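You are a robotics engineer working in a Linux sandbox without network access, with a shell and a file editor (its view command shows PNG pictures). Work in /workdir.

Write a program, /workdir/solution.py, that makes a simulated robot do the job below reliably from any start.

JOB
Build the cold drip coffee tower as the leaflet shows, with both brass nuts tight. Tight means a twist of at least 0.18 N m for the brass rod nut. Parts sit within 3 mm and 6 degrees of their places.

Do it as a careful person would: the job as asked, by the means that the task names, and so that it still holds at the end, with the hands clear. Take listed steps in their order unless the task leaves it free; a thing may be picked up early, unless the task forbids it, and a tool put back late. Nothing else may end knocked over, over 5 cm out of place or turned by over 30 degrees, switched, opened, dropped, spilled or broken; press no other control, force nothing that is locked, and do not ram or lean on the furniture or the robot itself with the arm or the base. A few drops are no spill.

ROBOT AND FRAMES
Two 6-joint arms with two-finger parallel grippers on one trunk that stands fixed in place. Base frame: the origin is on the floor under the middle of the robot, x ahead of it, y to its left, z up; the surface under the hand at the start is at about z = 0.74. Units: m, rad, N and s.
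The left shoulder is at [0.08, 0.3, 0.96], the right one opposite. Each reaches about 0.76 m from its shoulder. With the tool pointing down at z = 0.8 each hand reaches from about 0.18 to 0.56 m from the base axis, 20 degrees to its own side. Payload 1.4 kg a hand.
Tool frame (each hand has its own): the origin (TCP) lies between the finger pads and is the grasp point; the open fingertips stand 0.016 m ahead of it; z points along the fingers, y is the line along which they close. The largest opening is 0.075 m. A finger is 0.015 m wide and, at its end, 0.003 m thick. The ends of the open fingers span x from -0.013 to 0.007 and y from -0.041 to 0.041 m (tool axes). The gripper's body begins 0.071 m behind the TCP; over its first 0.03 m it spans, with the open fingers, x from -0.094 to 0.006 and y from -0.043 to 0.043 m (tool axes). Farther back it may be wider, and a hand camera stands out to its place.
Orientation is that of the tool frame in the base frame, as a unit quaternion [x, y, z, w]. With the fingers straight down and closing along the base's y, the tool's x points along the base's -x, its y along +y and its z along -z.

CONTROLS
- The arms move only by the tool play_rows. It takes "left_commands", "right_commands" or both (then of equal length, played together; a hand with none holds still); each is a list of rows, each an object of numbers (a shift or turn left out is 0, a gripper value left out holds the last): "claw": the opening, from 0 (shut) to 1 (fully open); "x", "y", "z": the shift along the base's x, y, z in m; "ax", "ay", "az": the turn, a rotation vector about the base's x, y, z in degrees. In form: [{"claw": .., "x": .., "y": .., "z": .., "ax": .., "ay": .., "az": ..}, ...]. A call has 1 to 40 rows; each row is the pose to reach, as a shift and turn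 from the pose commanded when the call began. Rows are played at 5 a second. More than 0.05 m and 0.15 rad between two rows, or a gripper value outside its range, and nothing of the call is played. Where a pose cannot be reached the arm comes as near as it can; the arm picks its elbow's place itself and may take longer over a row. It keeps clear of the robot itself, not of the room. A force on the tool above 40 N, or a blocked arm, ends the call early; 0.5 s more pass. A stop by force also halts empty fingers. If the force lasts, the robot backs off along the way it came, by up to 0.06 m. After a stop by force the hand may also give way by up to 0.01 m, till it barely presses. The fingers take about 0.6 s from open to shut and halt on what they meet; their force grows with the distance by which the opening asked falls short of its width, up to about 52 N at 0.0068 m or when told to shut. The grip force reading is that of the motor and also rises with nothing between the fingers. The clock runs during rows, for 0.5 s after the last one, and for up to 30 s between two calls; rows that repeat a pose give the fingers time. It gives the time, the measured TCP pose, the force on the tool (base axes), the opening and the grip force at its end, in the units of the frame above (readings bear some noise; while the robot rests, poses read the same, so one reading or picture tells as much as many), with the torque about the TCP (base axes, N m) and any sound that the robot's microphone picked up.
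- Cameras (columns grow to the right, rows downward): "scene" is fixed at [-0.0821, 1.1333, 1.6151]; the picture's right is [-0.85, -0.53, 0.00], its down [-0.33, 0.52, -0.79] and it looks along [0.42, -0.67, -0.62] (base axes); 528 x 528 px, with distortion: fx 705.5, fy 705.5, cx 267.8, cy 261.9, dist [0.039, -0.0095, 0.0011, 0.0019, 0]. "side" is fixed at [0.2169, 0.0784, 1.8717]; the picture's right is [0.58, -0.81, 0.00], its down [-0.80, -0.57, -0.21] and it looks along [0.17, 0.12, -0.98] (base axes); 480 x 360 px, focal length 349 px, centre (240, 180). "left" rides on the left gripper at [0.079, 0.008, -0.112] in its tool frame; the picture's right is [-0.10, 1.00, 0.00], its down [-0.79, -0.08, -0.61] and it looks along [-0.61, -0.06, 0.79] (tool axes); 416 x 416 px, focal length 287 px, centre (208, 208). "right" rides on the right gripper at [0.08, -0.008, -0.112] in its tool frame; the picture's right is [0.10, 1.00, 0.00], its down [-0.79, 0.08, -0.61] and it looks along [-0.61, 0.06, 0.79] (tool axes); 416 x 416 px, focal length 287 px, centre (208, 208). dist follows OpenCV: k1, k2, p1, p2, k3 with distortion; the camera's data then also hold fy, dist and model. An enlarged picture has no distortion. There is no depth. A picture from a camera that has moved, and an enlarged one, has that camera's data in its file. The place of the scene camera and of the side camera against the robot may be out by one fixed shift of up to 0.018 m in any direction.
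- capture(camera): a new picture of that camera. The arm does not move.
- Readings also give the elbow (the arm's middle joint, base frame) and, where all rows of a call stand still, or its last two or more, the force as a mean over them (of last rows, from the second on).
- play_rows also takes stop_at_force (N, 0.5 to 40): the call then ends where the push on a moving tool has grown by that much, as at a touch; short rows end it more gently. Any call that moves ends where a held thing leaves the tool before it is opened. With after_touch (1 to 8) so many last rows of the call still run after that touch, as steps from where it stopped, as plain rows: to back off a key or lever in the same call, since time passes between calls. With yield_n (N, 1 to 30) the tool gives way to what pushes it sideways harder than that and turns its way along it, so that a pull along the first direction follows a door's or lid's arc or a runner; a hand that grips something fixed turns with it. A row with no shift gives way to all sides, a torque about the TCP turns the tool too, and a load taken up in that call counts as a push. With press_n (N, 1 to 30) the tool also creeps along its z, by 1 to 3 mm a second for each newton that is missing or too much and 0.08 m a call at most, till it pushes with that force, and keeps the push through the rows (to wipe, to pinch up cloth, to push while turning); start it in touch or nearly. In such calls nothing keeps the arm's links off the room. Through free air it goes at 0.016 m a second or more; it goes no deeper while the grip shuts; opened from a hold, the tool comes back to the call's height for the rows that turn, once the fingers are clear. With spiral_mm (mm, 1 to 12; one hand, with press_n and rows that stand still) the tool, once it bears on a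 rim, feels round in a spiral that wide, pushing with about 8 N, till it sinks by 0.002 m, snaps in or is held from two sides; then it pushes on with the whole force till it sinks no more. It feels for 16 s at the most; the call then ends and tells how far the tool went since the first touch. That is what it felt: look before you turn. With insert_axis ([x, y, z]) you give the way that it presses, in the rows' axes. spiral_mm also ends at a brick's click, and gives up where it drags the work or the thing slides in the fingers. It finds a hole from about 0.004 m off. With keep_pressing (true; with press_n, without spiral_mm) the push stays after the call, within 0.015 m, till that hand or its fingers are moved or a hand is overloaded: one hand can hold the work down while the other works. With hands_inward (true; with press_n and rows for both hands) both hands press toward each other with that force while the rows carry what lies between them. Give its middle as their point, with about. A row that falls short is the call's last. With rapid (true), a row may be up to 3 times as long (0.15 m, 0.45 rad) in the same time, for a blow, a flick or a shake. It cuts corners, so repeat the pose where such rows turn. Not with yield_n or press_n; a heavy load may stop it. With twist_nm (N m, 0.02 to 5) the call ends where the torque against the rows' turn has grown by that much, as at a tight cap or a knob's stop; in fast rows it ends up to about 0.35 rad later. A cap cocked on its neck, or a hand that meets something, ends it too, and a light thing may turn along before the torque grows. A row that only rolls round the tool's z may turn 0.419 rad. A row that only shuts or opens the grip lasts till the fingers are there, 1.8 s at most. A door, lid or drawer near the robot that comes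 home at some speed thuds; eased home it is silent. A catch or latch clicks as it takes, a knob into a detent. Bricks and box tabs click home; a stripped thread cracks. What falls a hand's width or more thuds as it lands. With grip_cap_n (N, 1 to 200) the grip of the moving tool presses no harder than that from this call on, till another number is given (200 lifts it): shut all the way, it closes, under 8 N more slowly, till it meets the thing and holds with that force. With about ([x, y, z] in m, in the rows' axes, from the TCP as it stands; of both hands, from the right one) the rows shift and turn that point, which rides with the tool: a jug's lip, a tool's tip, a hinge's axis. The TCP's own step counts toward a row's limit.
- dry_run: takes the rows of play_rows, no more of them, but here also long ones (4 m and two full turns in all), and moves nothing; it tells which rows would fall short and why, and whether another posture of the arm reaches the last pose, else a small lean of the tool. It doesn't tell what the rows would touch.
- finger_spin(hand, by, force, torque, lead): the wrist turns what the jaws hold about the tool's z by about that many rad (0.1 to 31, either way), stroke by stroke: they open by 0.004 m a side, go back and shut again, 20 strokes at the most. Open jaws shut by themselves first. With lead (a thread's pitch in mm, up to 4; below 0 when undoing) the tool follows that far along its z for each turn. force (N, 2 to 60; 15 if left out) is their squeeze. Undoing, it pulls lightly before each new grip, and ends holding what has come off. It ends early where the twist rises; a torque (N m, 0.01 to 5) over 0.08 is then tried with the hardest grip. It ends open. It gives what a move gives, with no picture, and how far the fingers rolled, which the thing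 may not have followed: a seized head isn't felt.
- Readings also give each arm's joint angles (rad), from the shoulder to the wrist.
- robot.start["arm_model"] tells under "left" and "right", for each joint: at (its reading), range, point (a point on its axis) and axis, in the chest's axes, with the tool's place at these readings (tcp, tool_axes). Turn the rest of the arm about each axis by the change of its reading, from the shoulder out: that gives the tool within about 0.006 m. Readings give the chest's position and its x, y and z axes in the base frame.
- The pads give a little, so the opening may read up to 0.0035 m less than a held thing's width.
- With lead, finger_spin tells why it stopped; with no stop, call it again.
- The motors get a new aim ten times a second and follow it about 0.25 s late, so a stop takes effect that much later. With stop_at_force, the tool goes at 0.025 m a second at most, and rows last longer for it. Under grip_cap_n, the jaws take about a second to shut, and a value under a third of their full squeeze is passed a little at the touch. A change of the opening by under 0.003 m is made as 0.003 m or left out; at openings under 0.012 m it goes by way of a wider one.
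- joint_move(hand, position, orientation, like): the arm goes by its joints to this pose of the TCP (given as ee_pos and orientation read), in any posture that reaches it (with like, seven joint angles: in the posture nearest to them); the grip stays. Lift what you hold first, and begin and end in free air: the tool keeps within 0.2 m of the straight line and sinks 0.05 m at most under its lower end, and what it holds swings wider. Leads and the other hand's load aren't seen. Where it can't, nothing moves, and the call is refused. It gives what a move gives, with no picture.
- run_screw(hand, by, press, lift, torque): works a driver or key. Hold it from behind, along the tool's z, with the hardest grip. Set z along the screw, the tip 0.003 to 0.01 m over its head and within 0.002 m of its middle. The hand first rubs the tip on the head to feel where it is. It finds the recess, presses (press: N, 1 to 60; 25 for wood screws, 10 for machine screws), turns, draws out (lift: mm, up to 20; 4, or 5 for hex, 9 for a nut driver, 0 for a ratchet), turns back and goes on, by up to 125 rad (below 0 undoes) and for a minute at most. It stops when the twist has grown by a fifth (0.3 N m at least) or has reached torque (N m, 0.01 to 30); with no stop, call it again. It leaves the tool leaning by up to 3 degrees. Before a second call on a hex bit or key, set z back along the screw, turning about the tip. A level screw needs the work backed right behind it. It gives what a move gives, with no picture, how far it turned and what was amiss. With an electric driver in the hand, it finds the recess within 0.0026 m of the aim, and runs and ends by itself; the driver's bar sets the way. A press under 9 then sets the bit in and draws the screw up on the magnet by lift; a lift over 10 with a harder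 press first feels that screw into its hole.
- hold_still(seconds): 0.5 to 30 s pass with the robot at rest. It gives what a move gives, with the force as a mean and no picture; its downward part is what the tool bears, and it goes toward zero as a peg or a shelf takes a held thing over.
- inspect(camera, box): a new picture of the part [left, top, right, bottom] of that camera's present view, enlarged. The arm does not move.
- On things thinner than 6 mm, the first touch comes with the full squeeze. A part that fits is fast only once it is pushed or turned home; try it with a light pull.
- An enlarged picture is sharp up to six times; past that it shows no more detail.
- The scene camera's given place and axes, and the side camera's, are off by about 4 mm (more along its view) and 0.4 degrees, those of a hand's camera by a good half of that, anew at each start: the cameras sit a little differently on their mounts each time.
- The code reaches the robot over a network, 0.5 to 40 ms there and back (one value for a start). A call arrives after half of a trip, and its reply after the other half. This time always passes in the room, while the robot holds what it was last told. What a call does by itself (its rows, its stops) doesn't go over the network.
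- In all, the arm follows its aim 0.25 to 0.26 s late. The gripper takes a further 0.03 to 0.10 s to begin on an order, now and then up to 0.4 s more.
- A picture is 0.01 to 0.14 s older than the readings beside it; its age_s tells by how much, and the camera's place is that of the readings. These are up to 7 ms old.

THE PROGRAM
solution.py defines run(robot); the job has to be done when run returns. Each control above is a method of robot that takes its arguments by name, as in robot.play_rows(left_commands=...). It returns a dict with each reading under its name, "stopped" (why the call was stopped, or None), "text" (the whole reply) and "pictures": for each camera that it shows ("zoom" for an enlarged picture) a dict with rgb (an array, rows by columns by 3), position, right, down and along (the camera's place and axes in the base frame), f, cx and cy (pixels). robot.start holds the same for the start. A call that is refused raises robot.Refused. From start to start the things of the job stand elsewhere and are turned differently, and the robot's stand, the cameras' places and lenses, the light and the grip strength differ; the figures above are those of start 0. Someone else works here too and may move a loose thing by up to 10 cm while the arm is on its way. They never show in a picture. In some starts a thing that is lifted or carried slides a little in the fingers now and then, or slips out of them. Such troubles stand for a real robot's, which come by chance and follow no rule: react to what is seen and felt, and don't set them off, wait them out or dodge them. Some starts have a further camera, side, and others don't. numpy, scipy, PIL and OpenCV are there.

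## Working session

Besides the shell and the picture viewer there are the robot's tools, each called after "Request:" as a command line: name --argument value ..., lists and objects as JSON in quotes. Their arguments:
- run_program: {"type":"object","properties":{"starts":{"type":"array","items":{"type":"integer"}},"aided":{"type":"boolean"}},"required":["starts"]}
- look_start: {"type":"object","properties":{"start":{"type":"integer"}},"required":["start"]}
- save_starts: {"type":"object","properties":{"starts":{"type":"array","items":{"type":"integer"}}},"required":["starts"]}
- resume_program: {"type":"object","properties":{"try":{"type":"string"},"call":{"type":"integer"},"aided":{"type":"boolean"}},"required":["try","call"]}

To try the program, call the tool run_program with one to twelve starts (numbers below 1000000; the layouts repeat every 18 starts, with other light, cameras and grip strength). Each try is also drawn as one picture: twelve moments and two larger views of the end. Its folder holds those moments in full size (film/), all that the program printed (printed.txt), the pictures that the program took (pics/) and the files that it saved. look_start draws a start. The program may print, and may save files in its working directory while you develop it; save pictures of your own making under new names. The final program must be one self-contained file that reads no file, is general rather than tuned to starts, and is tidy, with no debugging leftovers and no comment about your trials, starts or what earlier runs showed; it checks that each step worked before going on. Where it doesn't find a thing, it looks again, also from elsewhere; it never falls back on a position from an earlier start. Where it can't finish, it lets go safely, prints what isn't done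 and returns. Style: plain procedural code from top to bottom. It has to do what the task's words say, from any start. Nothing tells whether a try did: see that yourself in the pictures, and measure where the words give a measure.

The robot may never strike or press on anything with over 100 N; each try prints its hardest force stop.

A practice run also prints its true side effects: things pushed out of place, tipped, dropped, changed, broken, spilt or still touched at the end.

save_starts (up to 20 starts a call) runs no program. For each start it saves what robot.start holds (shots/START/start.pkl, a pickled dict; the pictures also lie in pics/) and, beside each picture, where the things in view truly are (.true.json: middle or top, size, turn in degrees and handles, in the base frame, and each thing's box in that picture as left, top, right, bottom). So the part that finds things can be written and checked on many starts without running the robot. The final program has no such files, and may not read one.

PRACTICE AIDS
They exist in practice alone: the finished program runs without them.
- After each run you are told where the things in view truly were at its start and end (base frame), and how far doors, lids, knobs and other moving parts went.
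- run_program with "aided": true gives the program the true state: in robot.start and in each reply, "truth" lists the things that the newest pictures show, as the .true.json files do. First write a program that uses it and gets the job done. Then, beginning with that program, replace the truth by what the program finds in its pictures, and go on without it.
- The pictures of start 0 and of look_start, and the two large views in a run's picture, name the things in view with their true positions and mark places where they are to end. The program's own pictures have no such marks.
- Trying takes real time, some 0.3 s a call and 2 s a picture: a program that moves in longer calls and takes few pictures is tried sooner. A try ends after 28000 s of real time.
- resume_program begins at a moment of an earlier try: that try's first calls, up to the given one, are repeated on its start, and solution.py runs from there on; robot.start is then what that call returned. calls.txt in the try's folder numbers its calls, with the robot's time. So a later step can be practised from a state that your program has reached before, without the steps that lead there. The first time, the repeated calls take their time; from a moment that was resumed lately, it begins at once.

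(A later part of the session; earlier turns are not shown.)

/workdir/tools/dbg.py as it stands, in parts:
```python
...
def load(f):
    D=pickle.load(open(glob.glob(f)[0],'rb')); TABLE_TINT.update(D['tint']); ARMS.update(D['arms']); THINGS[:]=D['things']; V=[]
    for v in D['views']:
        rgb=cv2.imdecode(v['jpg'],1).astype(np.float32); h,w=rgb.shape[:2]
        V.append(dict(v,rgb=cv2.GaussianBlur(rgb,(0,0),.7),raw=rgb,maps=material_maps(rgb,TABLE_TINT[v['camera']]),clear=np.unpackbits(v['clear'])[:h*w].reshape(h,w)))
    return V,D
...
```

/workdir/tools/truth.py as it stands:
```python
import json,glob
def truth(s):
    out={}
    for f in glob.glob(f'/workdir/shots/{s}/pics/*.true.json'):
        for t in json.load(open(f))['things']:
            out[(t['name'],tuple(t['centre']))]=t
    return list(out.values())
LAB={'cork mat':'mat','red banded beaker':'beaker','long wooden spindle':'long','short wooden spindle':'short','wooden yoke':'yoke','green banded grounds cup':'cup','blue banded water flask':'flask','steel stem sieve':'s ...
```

```bash
cd /workdir && for s in 022_start3 022_start13; do echo == $s; awk '/STEP 6/,/STEP 8/' runs/$s/log.txt | grep -E "plan|dip|lower|TRUTH|put|seated" | sed -E 's/ +/ /g; s/\[ /[/g'| cut -c1-120; done; cat start0/pics/000_scene.json | head -30; ls shots | head -3; ls shots/3 shots/3/pics 2>/dev/null
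```

```text
== 022_start3
 340 580 plan sieve [599.2 2. 740. ] ('right', 'tilt 48', True) 2.5s
 351 607 dip True 3 -0.2 dq [0 7 0 0 0 0] lag [5 32 3 6 11 11]
 353 612 plan_placing True 0.0075
 371 638 dip True 2 2.2 dq [2 18 6 -3 1 0] lag [-7 34 0 8 8 8]
 372 639 dip True 1 -3.4 dq [0 11 0 2 3 0] lag [-7 29 1 6 5 8]
 372 639 lower True 3 [-2. -2.1 4.1 -1.3 0.8 -0.1] F [-4.8, -3.7, 0.7]
 375 643 put True
 378 643 TRUTH steel stem sieve [0.503, 0.109, 0.867] [0.846, 0.889] 0 -146.0
 378 643 seated True
 378 643 plan spreader [492.3 -314.5 740. ] ('right', 'tilt 44', True) 3.9s
 388 666 dip True 2 -0.5 dq [-1 15 0 0 0 0] lag [6 26 4 6 -5 -10]
 406 696 dip False 4 4.5 dq [1 1 1 -2 0 2] lag [-6 51 1 3 -1 1]
 406 696 lower False 5 [-2.6 0.4 4.5 0.3 0.6 0.1] F [-2.9, -0.9, 4.9]
 419 716 dip True 3 0.1 dq [2 18 0 -1 2 0] lag [2 33 5 7 -6 -1]
 419 716 lower True 3 [-1.1 0.1 0.1 -0.7 1.1 0.3] F [-2.5, -2.2, 2.1]
 422 719 put True
 425 719 TRUTH white drip spreader [0.503, 0.109, 0.899] [0.892, 0.906] 0 -172.0
 425 719 seated True
== 022_start13
 345 598 plan sieve [616.6 -47.2 740. ] ('right', 'tilt 39', True) 2.9s
 361 630 dip True 2 -0.3 dq [0 19 1 -2 0 0] lag [4 33 -18 9 8 15]
 363 634 plan_placing True 0.0075
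 387 667 dip True 2 -1.9 dq [1 30 1 -1 0 1] lag [2 23 -2 9 12 -7]
 387 667 dip True 0 -0.9 dq [0 0 0 0 0 0] lag [2 23 -2 9 12 -7]
 387 667 lower True 2 [-1.5 -0.1 6.6 -0.4 1.1 0.2] F [-4.7, -3.0, -0.4]
 390 671 put True
 394 671 TRUTH steel stem sieve [0.503, 0.009, 0.867] [0.846, 0.889] 0 -1.0
 394 671 seated True
 394 671 plan spreader [386.8 -489.1 740. ] ('right', 'tilt 32', True) 4.0s
 406 697 dip True 2 -0.7 dq [2 18 1 -2 3 2] lag [5 22 6 5 -12 6]
 435 736 dip False 4 2.9 dq [0 3 1 -2 0 2] lag [6 47 7 7 14 -8]
 435 736 lower False 5 [0.1 0.8 2.9 0.1 0.2 0.2] F [-4.7, -2.9, 4.6]
 465 771 dip False 5 2.6 dq [0 5 0 -1 0 0] lag [3 49 3 10 10 -1]
 465 771 lower False 6 [-0.6 1.1 2.6 -0.3 -0. 0.5] F [-6.5, -5.8, 3.5]
 491 797 dip True 3 0.5 dq [1 22 0 0 0 0] lag [-6 35 -4 9 6 10]
 491 797 lower True 3 [-0.1 -0.1 0.5 -1. -0.3 -0.1] F [-5.0, -3.0, 1.5]
 494 801 put True
 498 801 TRUTH white drip spreader [0.505, 0.009, 0.899] [0.892, 0.906] 0 -176.0
 498 801 seated True
{"position": [-0.0821, 1.1333, 1.6151], "right": [-0.8477, -0.5305, 0.0], "down": [-0.3265, 0.5217, -0.7882], "along": [0.4181, -0.6681, -0.6155], "f": 705.5, "cx": 267.8, "cy": 261.9, "fy": 705.5, "dist": [0.039, -0.0095, 0.0011, 0.0019, 0], "model": "radial", "age_s": 0.019}0
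1
10
shots/3:
pics
start.pkl

shots/3/pics:
000_left.json
000_left.png
000_left.true.json
000_right.json
000_right.png
000_right.true.json
000_scene.json
000_scene.png
000_scene.true.json
000_side.json
000_side.png
000_side.true.json
```

```bash
cd /workdir && cat tools/dbg.py | head -60; ls runs/022_start3/v11[67]* runs/022_start3/v12[5-8]* runs/022_start13/v11[5-9]*; python3 - <<'E'
import pickle,cv2,numpy as np,glob
ims=[]
for f,i,box in [('022_start3/v1174',0,(170,160,290,280)),('022_start3/v1174',1,(150,0,290,140)),('022_start3/v1267',1,None),('022_start3/v1251',0,(150,160,290,300))]:
    D=pickle.load(open(glob.glob('runs/'+f+'*')[0],'rb')); v=D['views'][i]
    I=cv2.imdecode(v['jpg'],1)[:,:,::-1]; print(v['camera'],I.shape)
    ims.append(cv2.resize(I,(700,700),interpolation=cv2.INTER_CUBIC))
cv2.imwrite('/tmp/m.png',np.vstack([np.hstack(ims[:2]),np.hstack(ims[2:])]))
E
```

```text
import sys,glob,pickle,time,json
sys.path.insert(0,'/workdir/tools')
for _f in sorted(glob.glob('/workdir/src/*.py')): exec(compile(open(_f).read(),_f,'exec'))
from truth import LAB
np.set_printoptions(precision=2,suppress=True,linewidth=220)
def draw(view,things,k=2,crop=None):
    I=cv2.resize(np.clip(view['rgb'],0,255).astype(np.uint8),None,fx=k,fy=k,interpolation=cv2.INTER_CUBIC)
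    for t in things:
        e=outline(view,t,things)
        for p in project(view,e[0]):
            if abs(p).max()<5000: cv2.circle(I,tuple((((p+.5)*k-.5)*16).round().astype(int)),10,(255,0,255),-1,cv2.LINE_AA,4)
    c=cv2.resize(view['clear'],None,fx=k,fy=k,interpolation=0); I[cv2.morphologyEx(c,cv2.MORPH_GRADIENT,np.ones((2,2)))>0]=(255,255,0)
    return I
COL=np.array([(140,60,0),(255,170,80),(255,255,0),(0,0,255),(255,0,0),(0,255,0),(160,160,160),(0,0,0),(0,255,255)],np.float32)
def labels(view):
    S=np.stack([view['maps'][m]*w for m,w in zip(range(9),[.95,.9,1,1,.93,1,.9,0,.6])]); return (COL[S.argmax(0)]*S.max(0)[...,None]).astype(np.uint8)
def save(ims,cols,f='/tmp/m.png',size=None):
    if size: ims=[cv2.resize(i,(size,size*i.shape[0]//i.shape[1]),interpolation=cv2.INTER_AREA) for i in ims]
    h=max(i.shape[0] for i in ims); w=max(i.shape[1] for i in ims)
    M=np.zeros((h*((len(ims)+cols-1)//cols),w*cols,3),np.uint8)
    for k,i in enumerate(ims): M[k//cols*h:k//cols*h+i.shape[0],k%cols*w:k%cols*w+i.shape[1]]=i
    cv2.imwrite(f,M[:,:,::-1])
def from_truth(T): return [dict(kind=LAB[t['name']],T=upright(*t['centre'][:2],TABLE,t['yaw']*DEG)) for t in T]
def plot(series,w=300,h=240,title='',line=False):
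    I=np.full((h,w,3),255,np.uint8); X=np.concatenate([np.asarray(s[0],float) for s in series]);Y=np.concatenate([np.asarray(s[1],float) for s in series])
    x0,x1,y0,y1=X.min(),X.max()+1e-9,Y.min(),Y.max()+1e-9
    f=lambda x,y:(int(8+(x-x0)/(x1-x0)*(w-16)),int(h-8-(y-y0)/(y1-y0)*(h-30)))
    cv2.line(I,f(x0,0),f(x1,0),(200,200,200));cv2.line(I,f(0,y0),f(0,y1),(200,200,200)); cv2.rectangle(I,(0,0),(w-1,h-1),(0,0,0))
    for s,c in zip(series,[(255,0,0),(0,150,0),(0,0,255),(0,0,0),(200,0,200),(0,170,170)]*9):
        P=[f(x,y) for x,y in zip(*s)]
        for p in P: cv2.circle(I,p,2,c,-1)
        if line: cv2.polylines(I,[np.array(P,np.int32)],False,c)
    cv2.putText(I,'%s x%.3g..%.3g y%.3g..%.3g'%(title,x0,x1,y0,y1),(3,12),0,.38,(0,0,0)); return I
def load(f):
    D=pickle.load(open(glob.glob(f)[0],'rb')); TABLE_TINT.update(D['tint']); ARMS.update(D['arms']); THINGS[:]=D['things']; V=[]
    for v in D['views']:
        rgb=cv2.imdecode(v['jpg'],1).astype(np.float32); h,w=rgb.shape[:2]
        V.append(dict(v,rgb=cv2.GaussianBlur(rgb,(0,0),.7),raw=rgb,maps=material_maps(rgb,TABLE_TINT[v['camera']]),clear=np.unpackbits(v['clear'])[:h*w].reshape(h,w)))
    return V,D
def crop(view,things,p,r,size=400,dots=True):
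    c=project(view,np.array(p,float)); k=size/(2*r*view['f']/np.linalg.norm(p-view['T'][:3,3]))
    M=np.array([[k,0,size/2-k*c[0]],[0,k,size/2-k*c[1]]]); I=cv2.warpAffine(np.clip(view.get('raw',view['rgb']),0,255).astype(np.uint8),M,(size,size),flags=cv2.INTER_CUBIC)
    for t in things if dots else []:
        for q in project(view,outline(view,t,things)[0])*k+M[:,2]:
            if abs(q).max()<5000: cv2.circle(I,tuple((q*16).round().astype(int)),12,(255,0,255),-1,cv2.LINE_AA,4)
    return I
def residuals(R,V,things,kinds):
    for v in V:
        for t in things:
            k=pixels_per_mm(v,t)
            if t['kind'] not in kinds or k<.8 or not in_sight(v,t): continue
            e=outline(v,t,things); m=find_edges(v,e,int(3*k+1))
            if not m or not len(m['points']): continue
            idx=[np.abs(e[0]-p).sum(1).argmin() for p in m['points']]
            P=apply(inverse(t['T']),m['points'])*1e3; N=e[1][idx]@t['T'][:3,:3]
            for p,n,o,mat in zip(P,N,m['offset']/k,m['material']):
                if t['kind'] in('base','yoke') and mat!=STONE and abs(p[0])>50: p[0]-=70*np.sign(p[0])
                r=np.hypot(*p[:2]); nr=(n[:2]@p[:2])/r
                if t['kind']=='base' and mat==STONE: r=95 if abs(p[0])>94.2 else 50; nr=np.hypot(*n[:2])
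                if t['kind']=='yoke' and abs(abs(p[1])-15)<.001: r=15.1; nr=abs(n[1])
runs/022_start13/v1150_valve.pkl
runs/022_start13/v1154_valve.pkl
runs/022_start13/v1165_valve.pkl
runs/022_start13/v1170_valve.pkl
runs/022_start13/v1187_valve.pkl
runs/022_start13/v1195_valve.pkl
runs/022_start3/v1162_valve.pkl
runs/022_start3/v1174_valve.pkl
runs/022_start3/v1251_valve.pkl
runs/022_start3/v1267_valve.pkl
runs/022_start3/v1270_valve.pkl
runs/022_start3/v1278_valve.pkl
runs/022_start3/v1285_valve.pkl
left (416, 416, 3)
right (416, 416, 3)
scene (528, 528, 3)
left (416, 416, 3)
```

View /tmp/m.png

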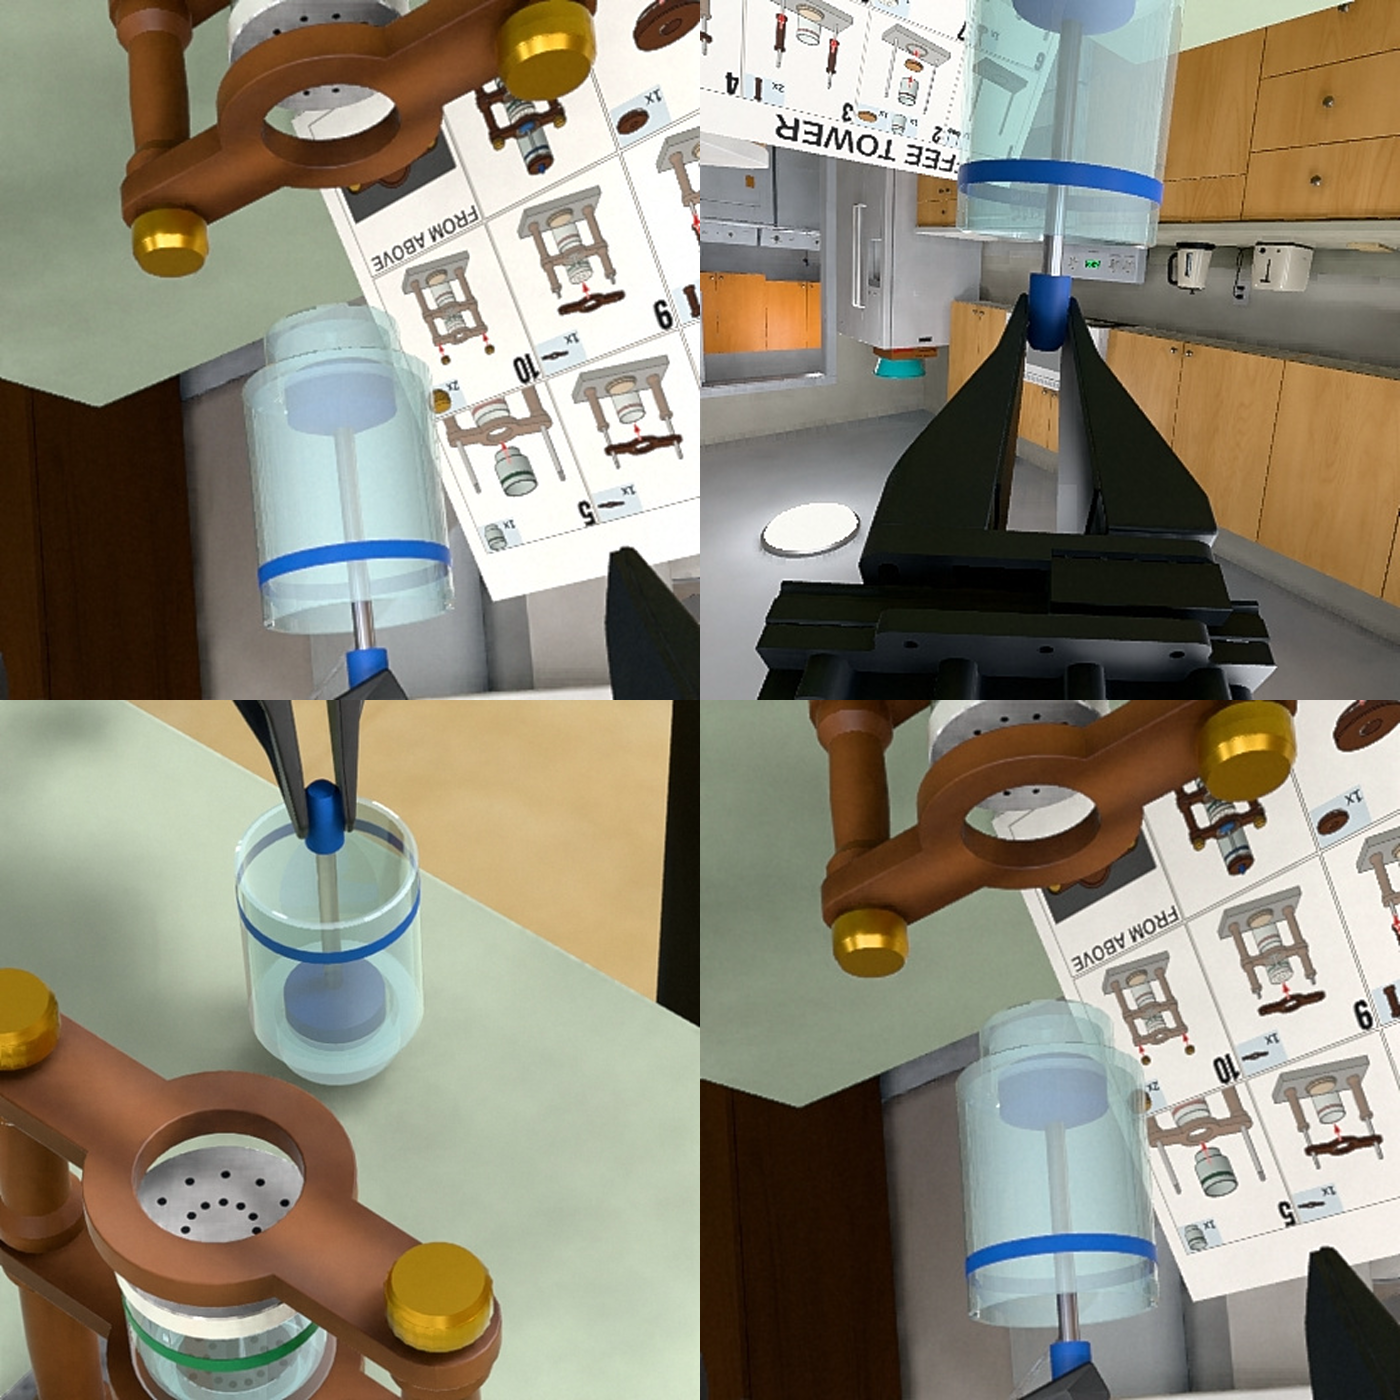

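```bash
cd /workdir && cat src/65_watch* && cat dev/x_topple.py
```

```text
# ---------------------------------------------------------------- keeping track of the parts

def can_see(camera, thing):
    lens = lens_now(camera)
    view = hide_arms(dict(lens, camera=camera, clear=np.ones(lens["size"][::-1], np.uint8)))
    points = outline(view, thing, surroundings())[0]
    return len(points) > 0 and sample(view["clear"], project(view, points)[None]).sum() > 15


def watch(robot, thing, centre, radius):
    """Views of a ball round centre, from every camera that has some of the thing in sight."""
    return [take_view(robot, camera, centre, radius) for camera in (*HANDS, *FIXED_CAMERAS) if can_see(camera, thing)]


def tower():
    return [thing for thing in THINGS if "seat" in thing]


def loosen_tower(shift):
    """Lets the base slide on the table by about so many mm, with what sits on it."""
    base, loose = the("base")["T"], []
    for thing in tower():
        thing["T"] = base @ thing["seat"]
        basis = np.eye(6)[:, [0, 1, 5]]
        basis[:3, 2] = np.cross(UP, thing["T"][:3, 3] - base[:3, 3])
        slack = np.array([0.5, 0.5, 0]) * (thing["kind"] != "base")
        shared = "tower", np.zeros(3), basis * [MM, MM, 0.6 * DEG] * shift
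        loose.append(loosen(thing, slack, slack * is_vessel(thing), shared))
    return loose


def refit(views, thing, freedom, slide=0.2):
    """Fits a thing anew, and the tower, which may have slid by some mm, while the other things
    steady the views. Tells from how many sides the thing is then plainly seen: 0, 1 or 2."""
    loose = [loosen(view, *((1.5, 0.2) if view["camera"] in HANDS else (0.3, 0))) for view in views]
    fit(views, landmarks(), loose + loosen_tower(slide) + [freedom], (6, 4, 2.5, 1.5, 1.5), surroundings())
    sights = []
    for view in views:
        share, visible = support([view], thing, surroundings())
        if share > least_support(thing) + 0.05 and visible * min(1, pixels_per_mm(view, thing)) > 0.13:
            sights.append(unit(middle_of(thing) - view["T"][:3, 3]))
    if any(np.linalg.norm(np.cross(a, b)) > 0.4 for a in sights for b in sights):
        return 2
    return int(support(views, thing, surroundings())[0] > least_support(thing))


def in_the_air(thing, shift=3):
    return loosen(thing, shift, (shift, shift, shift * shows_yaw(thing)))


def best_fit(views, thing, starts, freedom, others):
    """Fits a thing from each of some poses, and leaves it where the views bear it out best."""
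    ends = []
    for start in starts:
        thing["T"] = start
        fit(views, [thing], [freedom(thing, 8)], (8, 5, 3, 2), others)
        ends.append((support(views, thing, others, 2)[0], thing["T"]))
    thing["T"] = max(ends, key=lambda end: end[0])[1]


def tower_in_place(views, least):
    shares, visible = np.transpose([support(views, thing, surroundings()) for thing in tower()
                                    if thing["kind"] in ("base", "long", "short", "yoke")])
    return (shares - least) @ visible > -0.03


def find_tower(robot):
    """Follows the tower to where it has slid."""
    base = the("base")
    before = base["T"]
    views = watch(robot, base, middle_of(base), 0.22)
    starts = candidates(views, "base", before[:3, 3], 0.1, [])
    starts += [before @ upright(0, 0, 0, yaw * DEG) for yaw in (0, -6, 6)]
    best_fit(views, base, starts, on_table, without(surroundings(), *tower()))
    base["T"] = upright(*base["T"][:3, 3], yaw_of(before) + wrap(yaw_of(base["T"]) - yaw_of(before), np.pi))
    fit(views, tower(), loosen_tower(3), (6, 4, 2), surroundings())


def examine(robot, part, centre, slide):
    """Measures the pose of a part that is off the table against the things round centre, also if it lies
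    well off where it was thought to be. Returns the views, and from how many sides it was seen."""
    views, expected = watch(robot, part, centre, 0.11), part["T"]
    sides = refit(views, part, in_the_air(part), slide)
    if not tower_in_place(views, 0.65):
        part["T"] = expected
        find_tower(robot)
        views = [dict(view, T=lens_now(view["camera"])["T"]) for view in views]
        sides = refit(views, part, in_the_air(part), 1.5)
        if not tower_in_place(views, 0.5):
            return views, 0
    if sides < 2 or support(views, part, surroundings())[0] < least_support(part) + 0.15:
        twists = np.vstack([np.eye(6), -np.eye(6)]) * np.repeat([9 * MM, 14 * DEG], 3)
        pivot = upright(0, 0, SHAPES[part["kind"]]["height"] * 0.75)
        starts = [part["T"]] + [twisted(expected @ pivot, twist) @ inverse(pivot) for twist in twists]
        trial = dict(part)
        best_fit(views, trial, starts, in_the_air, without(surroundings(), part))
        shares = [support(views, thing, without(surroundings(), part))[0] for thing in (part, trial)]
        if shares[1] > max(shares[0] + 0.12, least_support(part) + 0.1):
            part["T"] = trial["T"]
            sides = refit(views, part, in_the_air(part))
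    return views, sides


def arm_error(views, hand, point):
    """By how much the hand truly stands off its reckoned place, near a point."""
    for view in views:
        if view["camera"] == hand:
            return apply(view["T"] @ inverse(lens_now(hand)["T"]), point) - point
    return np.zeros(3)


def find_again(views, part, reach, leans=(0,)):
    """Seeks a part on the table round its last place."""
    THINGS[:] = without(THINGS, part)
    found = hunt(views, part["kind"], np.r_[part["T"][:2, 3], TABLE], reach, leans)
    part.update(found or {})
    THINGS.append(part)
    return found is not None


def notice_moves(views, centre):
    """Follows loose parts near centre that someone has moved. Tells whether there were any."""
    moved = False
    for part in [t for t in loose_parts() if np.linalg.norm(t["T"][:3, 3] - centre) < 0.25]:
        before, (share, visible) = part["T"], support(views, part, surroundings(), 3)
        if visible > 0.5 and share < least_support(part) and find_again(views, part, 0.12) \
                and np.linalg.norm(twist_between(before, part["T"]) * [1, 1, 0, 0, 0, 0.06]) > 0.015:
            moved = True
        else:
            part["T"] = before
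    return moved


def search_for(robot, part):
    """Looks for a lost part, upright or toppled, with all cameras, and then from other places."""
    centre, leans = np.r_[part["T"][:2, 3], TABLE], (0, *TOPPLED.get(part["kind"], ()))
    hands = sorted(HANDS, key=lambda h: -SIDE[h] * centre[1])
    park(robot, hands[1], centre[None])
    look_at(robot, hands[0], centre, bearing(hands[0], centre), 0.9)
    views = [take_view(robot, camera, centre, 0.2) for camera in (hands[0], *FIXED_CAMERAS)]
    if find_again(views, part, 0.15, leans):
        return True
    for hand in HANDS:
        park(robot, hand)
    views = [take_mosaic(robot, camera) for camera in FIXED_CAMERAS]
    for hand in hands:
        if find_again(views, part, 2 * TABLE_REACH, leans):
            return True
        targets = [centre, centre] + [np.array([x, y * SIDE[hand], TABLE]) for x in (0.35, 0.65) for y in (0.15, 0.5)]
        for target, aside in zip(targets, (-0.9, 0.9, 0, 0, 0, 0)):
            if look_at(robot, hand, target, bearing(hand, target) + aside, 1.0):
                views.append(take_view(robot, hand))
        park(robot, hand)
    return find_again(views, part, 2 * TABLE_REACH, leans)


def check_way_up(robot, part):
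    """Tells from close, low views whether a squat part that has fallen lies upside down, and notes its pose."""
    centre, views = middle_of(part), []
    hand = "left" if centre[1] > 0 else "right"
    for aside in (-0.6, 0.6):
        if look_at(robot, hand, centre, bearing(hand, centre) + aside, 0.4):
            views.append(take_view(robot, hand, centre, 0.06))
    poses = [resting(part["kind"], *centre[:2], 0, lean) for lean in (0, np.pi)]
    shares = np.zeros(2)
    for view in views:
        for i, T in enumerate(poses):
            trial = dict(part, T=T)
            fit([view], [trial], [on_table(trial, 8)], (6, 4, 2.5, 1.5), without(THINGS, part))
            shares[i] += support([view], trial, without(THINGS, part), 0.7)[0]
    part["T"] = poses[shares.argmax()]


def recover(robot, part):
    """Finds a part anew if it is lost. Tells whether its pose is then known."""
    if part.pop("lost", False) and not search_for(robot, part):
        return False
    if part.pop("fallen", False) and part["kind"] in ("nut", "lid", "spreader") and not shows_yaw(part):
        check_way_up(robot, part)
    if part["T"][2, 3] < TABLE + 0.012 and lean_of(part["T"]) < 0.3:
        part["T"] = upright(*middle_of(part)[:2], TABLE, yaw_of(part["T"]))
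    return True


def truth_of(part):
    c = middle_of(part)
    for t in sorted(DEV['truth'], key=lambda t: np.linalg.norm(t['centre'] - c))[:1]: log(' TRUTH', t['name'], t['centre'], t['foot_top_z'], t['tilt'], t['yaw'])
@hook('clear_the_site')
def _(g, robot):
    y = the('mat')['T'][1, 3]
    todo = ['flip nut', 'drop sieve'] if abs(y - .509) < .025 else ['flip lid', 'flip spreader'] if abs(y - .28) < .025 else []
    if not todo: return g(robot)
    for task in todo:
        what, kind = task.split(); part = the(kind); DEV['limit'] = DEV['calls'] + 300
        log('==== STEP', 0, (kind,), what)
        hand = 'left' if part['T'][1, 3] > 0 else 'right'
        place = table_place(free_spots(part, [hand])[0])
        if what == 'drop':
            hand, grasp, _ = plan_move(part, place); park(robot, OTHER[hand])
            if pick(robot, hand, part, grasp):
                glide(robot, hand, shifted(tool_now(hand), UP * 0.02) @ pose(turn([0.9, 0, 0]), 0)); set_opening(robot, hand, 0.075); set_opening(robot, hand, 0.075)
                ARMS[hand]['held'] = None; part.update(lost=True, fallen=True)
        if what == 'flip':
            real = SHAPES[kind]; h = real['height']; m = np.array([1, 1, -1]); so = real['solids'].copy(); so[:, [2, 5]] = h - so[:, [5, 2]]
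            SHAPES[kind] = dict(real, points=real['points'] * m + UP * h, face_a=real['face_a'] * m, face_b=real['face_b'] * m, solids=so)
            part['T'] = part['T'] @ pose(turn([0, np.pi, 0]), UP * h)
            log('RESULT pretend', bring(robot, part, place)); truth_of(part); SHAPES[kind] = real; part.update(lost=True, fallen=True); DEV['limit'] = DEV['calls'] + 300
        log('RESULT', kind, bring(robot, part, place)); truth_of(part); checkpoint()
    raise SystemExit
```

```bash
cd /workdir && cat src/30_vision*
```

```text
# ---------------------------------------------------------------- pictures

TABLE_TINT = {}


def ramp(x, zero, one):
    return np.clip((x - zero) / (one - zero), 0, 1)


def project(view, points):
    local = (points - view["T"][:3, 3]) @ view["T"][:3, :3]
    return local[..., :2] / np.maximum(local[..., 2:], 0.01) * view["f"] + view["centre"]


def on_level(view, pixels, z):
    """Where the rays through these pixels reach the height z."""
    local = (np.asarray(pixels, float) - view["centre"]) / view["f"]
    rays = np.concatenate([local, np.ones_like(local[..., :1])], -1) @ view["T"][:3, :3].T
    return view["T"][:3, 3] + rays * (z - view["T"][2, 3]) / np.minimum(rays[..., 2:], -1e-3)


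def sample(image, pixels, border=0.0):
    """Image values at a two-dimensional array of pixel places."""
    return cv2.remap(image, np.asarray(pixels.clip(-9, 9999), np.float32), None, cv2.INTER_LINEAR, borderValue=border)


def tint_of(rgb):
    logs = np.log(cv2.GaussianBlur(rgb, (0, 0), 0.9) + 6)
    return logs[..., 0] - logs[..., 1], logs[..., 2] - logs[..., 1]


def table_tint(rgb):
    """The commonest tint among the bright, greenish pixels; it carries a camera's colour cast."""
    a, b = tint_of(rgb.astype(np.float32))
    green = (a + b < -0.12) & (np.abs(a - b) < 0.25) & (rgb[..., 1] > 100) & (rgb[..., 1] < 245)
    tints = np.c_[a[green], b[green]]
    tint = np.median(tints, 0)
    for width in (0.06, 0.03, 0.02):
        tint = np.average(tints, 0, np.exp(-((tints - tint) ** 2).sum(1) / width ** 2) + 1e-9)
    return tint


def material_shares(a, b, light, table_light):
    """How much each pixel looks like each material, from 0 to 255. a, b: its red and blue against the table's."""
    warm = ramp(b - a, -0.1, -0.2)
    grey = ramp(a + b, 0.07, 0.15) * ramp(a, 0.3, 0.2) * ramp(a, -0.02, 0.03) * ramp(light, 30, 50)
    tan = ramp(light / table_light, 0.72, 0.88) * ramp(b, -0.14, -0.21)
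    maps = {WOOD: ramp(a, 0.15, 0.27) * ramp(b - a, -0.01, -0.07) * ramp(b + 1.6 * a, -0.4, -0.2) * (1 - tan),
            CORK: ramp(a, 0.12, 0.24) * warm * ramp(b, -0.08, -0.18) * ramp(light, 40, 65)
            * np.maximum(ramp(b + 1.3 * a, -0.4, -0.22), ramp(light, 110, 85) * ramp(a, 0.25, 0.35)),
            BRASS: ramp(a, 0.03, 0.12) * ramp(b + 1.3 * a * ramp(light, 240, 210), -0.05, -0.25),
            BLUE: ramp(b - a, 0.2, 0.42) * ramp(b, 0.12, 0.25) * ramp(light, 45, 75),
            RED: ramp(a, 0.1, 0.3) * ramp(b + 0.6 * a, -0.05, 0.08),
            GREEN: ramp(a, -0.05, -0.16) * ramp(b + 0.3 * a, 0.07, 0.0) * ramp(light, 40, 60),
            GREY: grey,
            STEEL: ramp(a, 0.35, 0.2) * ramp(np.abs(b - a), 0.4, 0.25) * ramp(light, 30, 50),
            GLASS: ramp(b - a, 0.03, 0.07) * ramp(a, 0.05, 0.02) * ramp(light, 70, 100),
            DARK: ramp(light, 220, 70),
            STONE: np.maximum(grey, ramp(light / table_light, 0.62, 0.45) * ramp(np.hypot(a, b), 0.25, 0.15)),
            TABLETOP: ramp(np.hypot(a, b), 0.08, 0.05)}
    return {material: cv2.convertScaleAbs(share, alpha=255) for material, share in maps.items()}


def material_maps(rgb, tint):
    a, b = (part - np.float32(table) for part, table in zip(tint_of(rgb), tint))
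    light = rgb.max(2)
    table_light = float(np.median(np.r_[light[np.hypot(a, b) < 0.065], np.full(500, 190)]))
    strips = [material_shares(*strip, table_light) for strip in zip(*(np.array_split(x, 8) for x in (a, b, light)))]
    return {material: np.vstack([strip[material] for strip in strips]) for material in strips[0]}


def lens_of(picture):
    axes = Rotation.from_matrix(np.c_[picture["right"], picture["down"], picture["along"]]).as_matrix()
    return {"T": pose(axes, picture["position"]), "f": picture["f"], "size": np.array(picture["rgb"].shape[1::-1]),
            "centre": np.array([picture["cx"], picture["cy"]]) - 0.5}


def make_view(picture, camera):
    """A picture made ready for fitting; "clear" marks the pixels that may be used."""
    rgb = picture["rgb"].astype(np.float32)
    clear = np.zeros(rgb.shape[:2], np.uint8)
    clear[3:-3, 3:-3] = 1
    return dict(lens_of(picture), camera=camera, clear=clear, rgb=cv2.GaussianBlur(rgb, (0, 0), 0.7),
                maps=material_maps(rgb, TABLE_TINT[camera]))


def cover(view, centres, radii):
    """Takes the convex hull of some balls out of a view's clear part."""
    R, eye = view["T"][:3, :3], view["T"][:3, 3]
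    around = np.array([(np.cos(a), np.sin(a), 0) for a in np.arange(8) * np.pi / 4]) @ R.T
    points = (centres[:, None] + np.reshape(radii, (-1, 1, 1)) * around)[(centres - eye) @ R[:, 2] > 0.03]
    if len(points):
        cv2.fillConvexPoly(view["clear"], cv2.convexHull(project(view, points.reshape(-1, 3)).astype(np.int32)), 0)


def join_tiles(tiles, whole, times):
    """One large picture from the enlarged tiles of a camera's view."""
    size = (whole["rgb"].shape[1] * times, whole["rgb"].shape[0] * times)
    joined = dict(whole, f=whole["f"] * times, cx=whole["cx"] * times, cy=whole["cy"] * times)
    total, weight = np.zeros((size[1], size[0], 3), np.float32), np.zeros((size[1], size[0], 1), np.float32)
    coarse = cv2.resize(whole["rgb"], size).astype(np.float32)
    for tile in tiles:
        k = joined["f"] / tile["f"]
        move = np.array([[k, 0, joined["cx"] - 0.5 - k * (tile["cx"] - 0.5)],
                         [0, k, joined["cy"] - 0.5 - k * (tile["cy"] - 0.5)]])
        rgb = cv2.warpAffine(tile["rgb"], move, size, borderMode=cv2.BORDER_REPLICATE)
        inside = cv2.dilate(cv2.warpAffine(np.ones(tile["rgb"].shape[:2], np.uint8), move, size), np.ones((3, 3))) > 0
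        total[inside] += rgb[inside] * np.median((coarse[inside][::50] + 1) / (rgb[inside][::50] + 1.0))
        weight[inside] += 1
    joined["rgb"] = np.where(weight > 0, total / np.maximum(weight, 1), coarse)
    return joined


# ---------------------------------------------------------------- outlines and their fit

def crossed(thing, eye, points, material, see_through=GLASS):
    """Which sight lines from the eye through the points meet the thing: in front of
    the point, or anywhere in a piece of the same material, where no edge would show."""
    form = SHAPES[thing["kind"]]
    origin = among_solids(thing, eye)
    rays = among_solids(thing, points) - origin + 1e-9
    middle = UP * form["height"] / 2 - origin
    miss = middle @ middle - (rays @ middle) ** 2 / (rays ** 2).sum(1)
    near = np.flatnonzero(miss < form["radius"] ** 2 + form["height"] ** 2 / 4)
    result = np.zeros(len(points), bool)
    if len(near) and len(form["solids"]):
        solids, ray = form["solids"], rays[near, None, :]
        one, two = (solids[:, :3] - origin) / ray, (solids[:, 3:6] - origin) / ray
        enter, leave = np.minimum(one, two).max(2).clip(0), np.maximum(one, two).min(2)
        leave = np.where(form["solid_material"] == material[near, None], leave,
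                         np.minimum(leave, form["solid_material"] != see_through))
        x, y, dx, dy = origin[0] - solids[:, 6], origin[1], ray[..., 0], ray[..., 1]
        closest = np.clip(-(x * dx + y * dy) / (dx ** 2 + dy ** 2), enter, leave)
        least, first, last = (np.hypot(x + t * dx, y + t * dy) for t in (closest, enter, leave))
        result[near] = ((enter < leave) & (least < solids[:, 8]) & (np.maximum(first, last) > solids[:, 7])).any(1)
    return result


def outline(view, thing, others=()):
    """The points of the thing's outline that the view can see, their outward normals and materials."""
    form, eye = SHAPES[thing["kind"]], view["T"][:3, 3]
    sight = apply(inverse(thing["T"]), eye) - form["points"]
    a, b = (sight * form["face_a"]).sum(1), (sight * form["face_b"]).sum(1)
    rim = a * b < 0
    normals = unit(np.abs(b[rim, None]) * form["face_a"][rim] + np.abs(a[rim, None]) * form["face_b"][rim])
    points, normals, material = apply(thing["T"], form["points"][rim]), normals @ thing["T"][:3, :3].T, form["material"][rim]
    seen = np.ones(len(points), bool)
    for other in [thing] + without(others, thing):
        seen &= ~crossed(other, eye, points + normals * 0.7 * MM, material)
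    return points[seen], normals[seen], material[seen]


def by_material(view, material, pixels):
    """Each row of pixel places looked up in the map of its own material."""
    values = np.zeros(pixels.shape[:2], np.float32)
    for m in np.unique(material):
        values[material == m] = sample(view["maps"][m], pixels[material == m]) * np.float32(1 / 255)
    return values


def contrast(view, edge, shifts, depth):
    """For each shift of an outline, the share of its points that have their material
    just inside and something else just outside."""
    points, normals, material = thinned([part[edge[2] != STEEL] for part in edge], 60)
    if len(points) == 0:
        return np.zeros(len(shifts))
    R, eye = view["T"][:3, :3], view["T"][:3, 3]
    lens = R @ np.array([[view["f"], 0, 0], [0, view["f"], 0], [*view["centre"], 1]])
    inward = np.where(np.isin(material, (RED, GREEN, BLUE, BRASS)), 1.5 * MM, depth)[:, None]
    sides = []
    for offset in (-inward, depth):
        u, v, w = (np.add.outer(a, b, dtype=np.float32)
                   for a, b in zip(((points + offset * normals - eye) @ lens).T, (shifts @ lens).T))
        sides.append(cv2.merge([u / w.clip(0.01), v / w.clip(0.01)]))
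    clear = sample(view["clear"], sides[0])
    change = np.maximum(by_material(view, material, sides[0]) - by_material(view, material, sides[1]), 0)
    return (change * clear).sum(0) / np.maximum(clear.sum(0), 0.8 * len(points))


def find_edges(view, edge, reach):
    """Seeks each outline point's edge along its normal, up to reach pixels away."""
    points, normals, material = edge
    places = project(view, points)
    clear = sample(view["clear"], places[None])[0] > 0 if len(points) else np.zeros(0, bool)
    if not clear.any():
        return None
    points, normals, material, places = points[clear], normals[clear], material[clear], places[clear]
    outward = unit(project(view, points + normals * 1e-4) - places)
    steps = np.arange(-reach - 4, reach + 5)
    line = places[:, None] + steps[:, None] * outward[:, None]
    beside = 1.5 * outward[:, None, ::-1] * [1, -1]
    colour = sum(sample(view["rgb"], line + k * beside) for k in (-1, 0, 1)) / 3
    slope = np.linalg.norm(colour[:, 4:-2] - colour[:, 2:-4], axis=2) / 2
    member = by_material(view, material, line)
    inside = np.maximum(member[:, 1:-7], (member[:, 2:-6] + member[:, 3:-5]) / 2)
    outside = np.minimum(member[:, 7:-1], member[:, 8:])
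    change = np.maximum(inside - outside * np.where(np.isin(material, (GREY, STONE)), 0.7, 1)[:, None],
                        0.35 * inside * ramp(slope[:, 1:-1], 6, 12) * (material[:, None] != GLASS))
    # Steel mirrors its surroundings: any edge will do, but not so far off as a rod's other side.
    close = np.abs(steps[4:-4]) < 1 + 2.2 * MM * view["f"] / np.linalg.norm(points - view["T"][:3, 3], axis=1)[:, None]
    change = np.where(material[:, None] == STEEL, 0.6 * inside * close, change)
    peak = (slope[:, 1:-1] >= slope[:, :-2]) & (slope[:, 1:-1] > slope[:, 2:]) & (slope[:, 1:-1] > 3) & (change > 0.25)
    score = peak * sample(view["clear"], line[:, 4:-4]) * change * np.sqrt(slope[:, 1:-1])
    best = (score / (1 + (steps[4:-4] / reach) ** 2)).argmax(1)
    rows = np.arange(len(best))
    before, top, after = (slope[rows, best + k] for k in range(3))
    offset = best - reach + 0.5 * (after - before) / np.maximum(2 * top - before - after, 1e-3)
    found = score[rows, best] > 0
    return {"points": points[found], "outward": outward[found], "material": material[found], "asked": len(points),
            "offset": offset[found], "pixels": (places + offset[:, None] * outward)[found]}


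def edge_equations(view, thing, match, scale):
    """Robust normal equations for the twists of the thing and of the camera."""
    points = apply(thing["T"], match["local"])
    R, eye = view["T"][:3, :3], view["T"][:3, 3]
    local = (points - eye) @ R
    outward = match["outward"]
    error = ((match["pixels"] - project(view, points)) * outward).sum(1)
    pull = np.c_[outward, -(outward * local[:, :2]).sum(1) / local[:, 2]] @ R.T * view["f"] / local[:, 2:]
    J = np.c_[pull, np.cross(points - thing["T"][:3, 3], pull), -pull, -np.cross(points - eye, pull)]
    noise = 1.5 ** 2 + (0.6 * MM * view["f"] / local[:, 2]) ** 2
    weight = 1 / (1 + (error / scale) ** 2) ** 2 / noise
    return (J.T * weight) @ J, (J.T * weight) @ error


def loosen(node, shift=0, angle=0, shared=None):
    """Lets a fit move a view or thing by about shift (mm) and angle (degrees), and by unknowns that it
    shares with others: shared = (their name, their values so far, its twist for a unit change of each)."""
    spread = np.r_[np.broadcast_to(shift, 3) * MM, np.broadcast_to(angle, 3) * DEG]
    return {"node": node, "home": node["T"].copy(), "own": np.diag(spread)[:, spread > 0], "shared": shared}


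def match_edges(views, things, reach, others):
    matches = []
    for view in views:
        hiding = [thing for thing in without(others, *things) + things if thing is TRUNK or in_sight(view, thing)]
        for thing in things:
            if in_sight(view, thing):
                pixels = max(2, int(round(reach * pixels_per_mm(view, thing))))
                match = find_edges(view, outline(view, thing, hiding), pixels)
                if match and len(match["points"]) > 3:
                    match["local"] = apply(inverse(thing["T"]), match["points"])
                    matches.append((view, thing, match, pixels))
    return matches


def fit(views, things, loose, reaches, others=()):
    """Moves the loose views and things till the outlines lie on the pictures' edges.
    reaches: how far (mm) each round seeks the edges. Returns the changes of the shared unknowns."""
    prior, shared, links = np.zeros(0), {}, {}
    for item in loose:
        index, basis = len(prior) + np.arange(item["own"].shape[1]), item["own"]
        prior = np.r_[prior, np.zeros(len(index))]
        if item["shared"]:
            name, values, common = item["shared"]
            if name not in shared:
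                shared[name] = len(prior) + np.arange(len(values))
                prior = np.r_[prior, -values]
            index, basis = np.r_[index, shared[name]], np.c_[basis, common]
        links[id(item["node"])] = index, basis
    fixed = np.zeros(0, int), np.zeros((6, 0))
    x = np.zeros(len(prior))
    for reach in reaches:
        matches = match_edges(views, things, reach, others)
        for share in (1.0, 0.6, 0.45):
            H, g = np.eye(len(prior)), prior.copy()
            moved = {id(item["node"]): twist_between(item["home"], item["node"]["T"]) for item in loose}
            for view, thing, match, pixels in matches:
                (i, A), (j, B) = links.get(id(thing), fixed), links.get(id(view), fixed)
                basis, index = np.block([[A, np.zeros_like(B)], [np.zeros_like(A), B]]), np.r_[i, j]
                normal, gradient = edge_equations(view, thing, match, share * pixels)
                so_far = np.r_[moved.get(id(thing), np.zeros(6)), moved.get(id(view), np.zeros(6))]
                H[np.ix_(index, index)] += basis.T @ normal @ basis
                g[index] += basis.T @ (gradient + normal @ so_far)
            x = np.linalg.solve(H, g)
            for item in loose:
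                index, basis = links[id(item["node"])]
                item["node"]["T"] = twisted(item["home"], basis @ x[index])
    return {name: x[index] for name, index in shared.items()}


def pixels_per_mm(view, thing):
    return view["f"] * MM / np.linalg.norm(middle_of(thing) - view["T"][:3, 3])


def in_sight(view, thing):
    corners = apply(thing["T"], SHAPES[thing["kind"]]["points"][::11])
    return sample(view["clear"], project(view, corners)[None]).any()


def support(views, thing, others=(), within=1.2):
    """The share of a thing's visible outline, glass aside, that lies within so many mm of an edge, and how much
    of it is visible, in whole outlines. Sharper views count for more, and what is missed behind glass for less."""
    good, asked, visible = 0.0, 1e-9, 0.0
    for view in [view for view in views if in_sight(view, thing)]:
        eye, scale, edge = view["T"][:3, 3], pixels_per_mm(view, thing), outline(view, thing, others)
        tolerance = max(1.5, within * scale)
        # A vessel's band vanishes when seen end-on.
        breadth = np.linalg.norm(np.cross(unit(middle_of(thing) - eye), thing["T"][:3, 2])) if is_vessel(thing) else 1
        weight = min(scale * breadth, 1.5) ** 2
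        veiled = np.zeros(len(edge[0]), bool)
        for vessel in filter(is_vessel, [thing, *others]):
            veiled |= crossed(vessel, eye, edge[0] + edge[1] * 0.7 * MM, edge[2], None)
        for chosen, blame in ((~veiled, 1.0), (veiled, 0.25)):
            match = find_edges(view, [part[chosen & (edge[2] != GLASS)] for part in edge], int(2 * tolerance))
            if match:
                hits = (np.abs(match["offset"]) < tolerance).sum()
                good += weight * hits
                asked += weight * (hits + blame * (match["asked"] - hits))
                visible += match["asked"] / (outline(view, thing)[2] != GLASS).sum()
    return good / asked, visible


def grid(reach, step, u=(1.0, 0, 0), v=(0, 1.0, 0)):
    """Shifts that cover a disc in the plane of u and v."""
    ticks = np.arange(-int(reach / step), int(reach / step) + 1) * step
    a, b = (t.ravel() for t in np.meshgrid(ticks, ticks))
    keep = np.hypot(a, b) <= reach * 1.05
    return a[keep, None] * np.array(u) + b[keep, None] * np.array(v)


def thinned(edge, count):
    keep = np.argsort(np.arange(len(edge[0])) * 0.618034 % 1)[:count]
    return tuple(part[keep] for part in edge)


def aim_view(view, things, reach, rolls=(0,)):
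    """Turns a camera by up to reach degrees, to where the things' outlines suit its picture best."""
    edges = [outline(view, thing, things) for thing in things]
    points, normals, material = (np.concatenate(parts) for parts in zip(*edges))
    eye, R = view["T"][:3, 3], view["T"][:3, :3]
    margin = reach * DEG * view["f"]
    places = project(view, points)
    keep = (material != STEEL) & (places > -margin).all(1) & (places < view["size"] + margin).all(1)
    if keep.sum() < 20:
        return
    points, normals, material = thinned((points[keep], normals[keep], material[keep]), 400)
    step = min(0.4, reach / 8) * DEG
    turns = np.vstack([grid(reach * DEG, step, R[:, 0], R[:, 1]) + R[:, 2] * roll * DEG for roll in rolls])
    scores = []
    for batch in np.array_split(turns, len(turns) // 1000 + 1):
        axes = (Rotation.from_rotvec(batch).as_matrix() @ R).astype(np.float32)
        sides = []
        for depth in (-2 * MM, 2.5 * MM):
            local = ((points + depth * normals - eye).astype(np.float32) @ axes).transpose(1, 0, 2)
            sides.append(local[..., :2] / np.maximum(local[..., 2:], 0.01) * view["f"] + view["centre"])
        change = np.maximum(by_material(view, material, sides[0]) - by_material(view, material, sides[1]), 0)
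        scores.append(((change - 0.15) * sample(view["clear"], sides[0])).sum(0))
    scores = np.concatenate(scores) - 5 * (np.linalg.norm(turns, axis=1) / (reach * DEG)) ** 2
    view["T"] = twisted(view["T"], np.r_[0, 0, 0, turns[scores.argmax()]])
```

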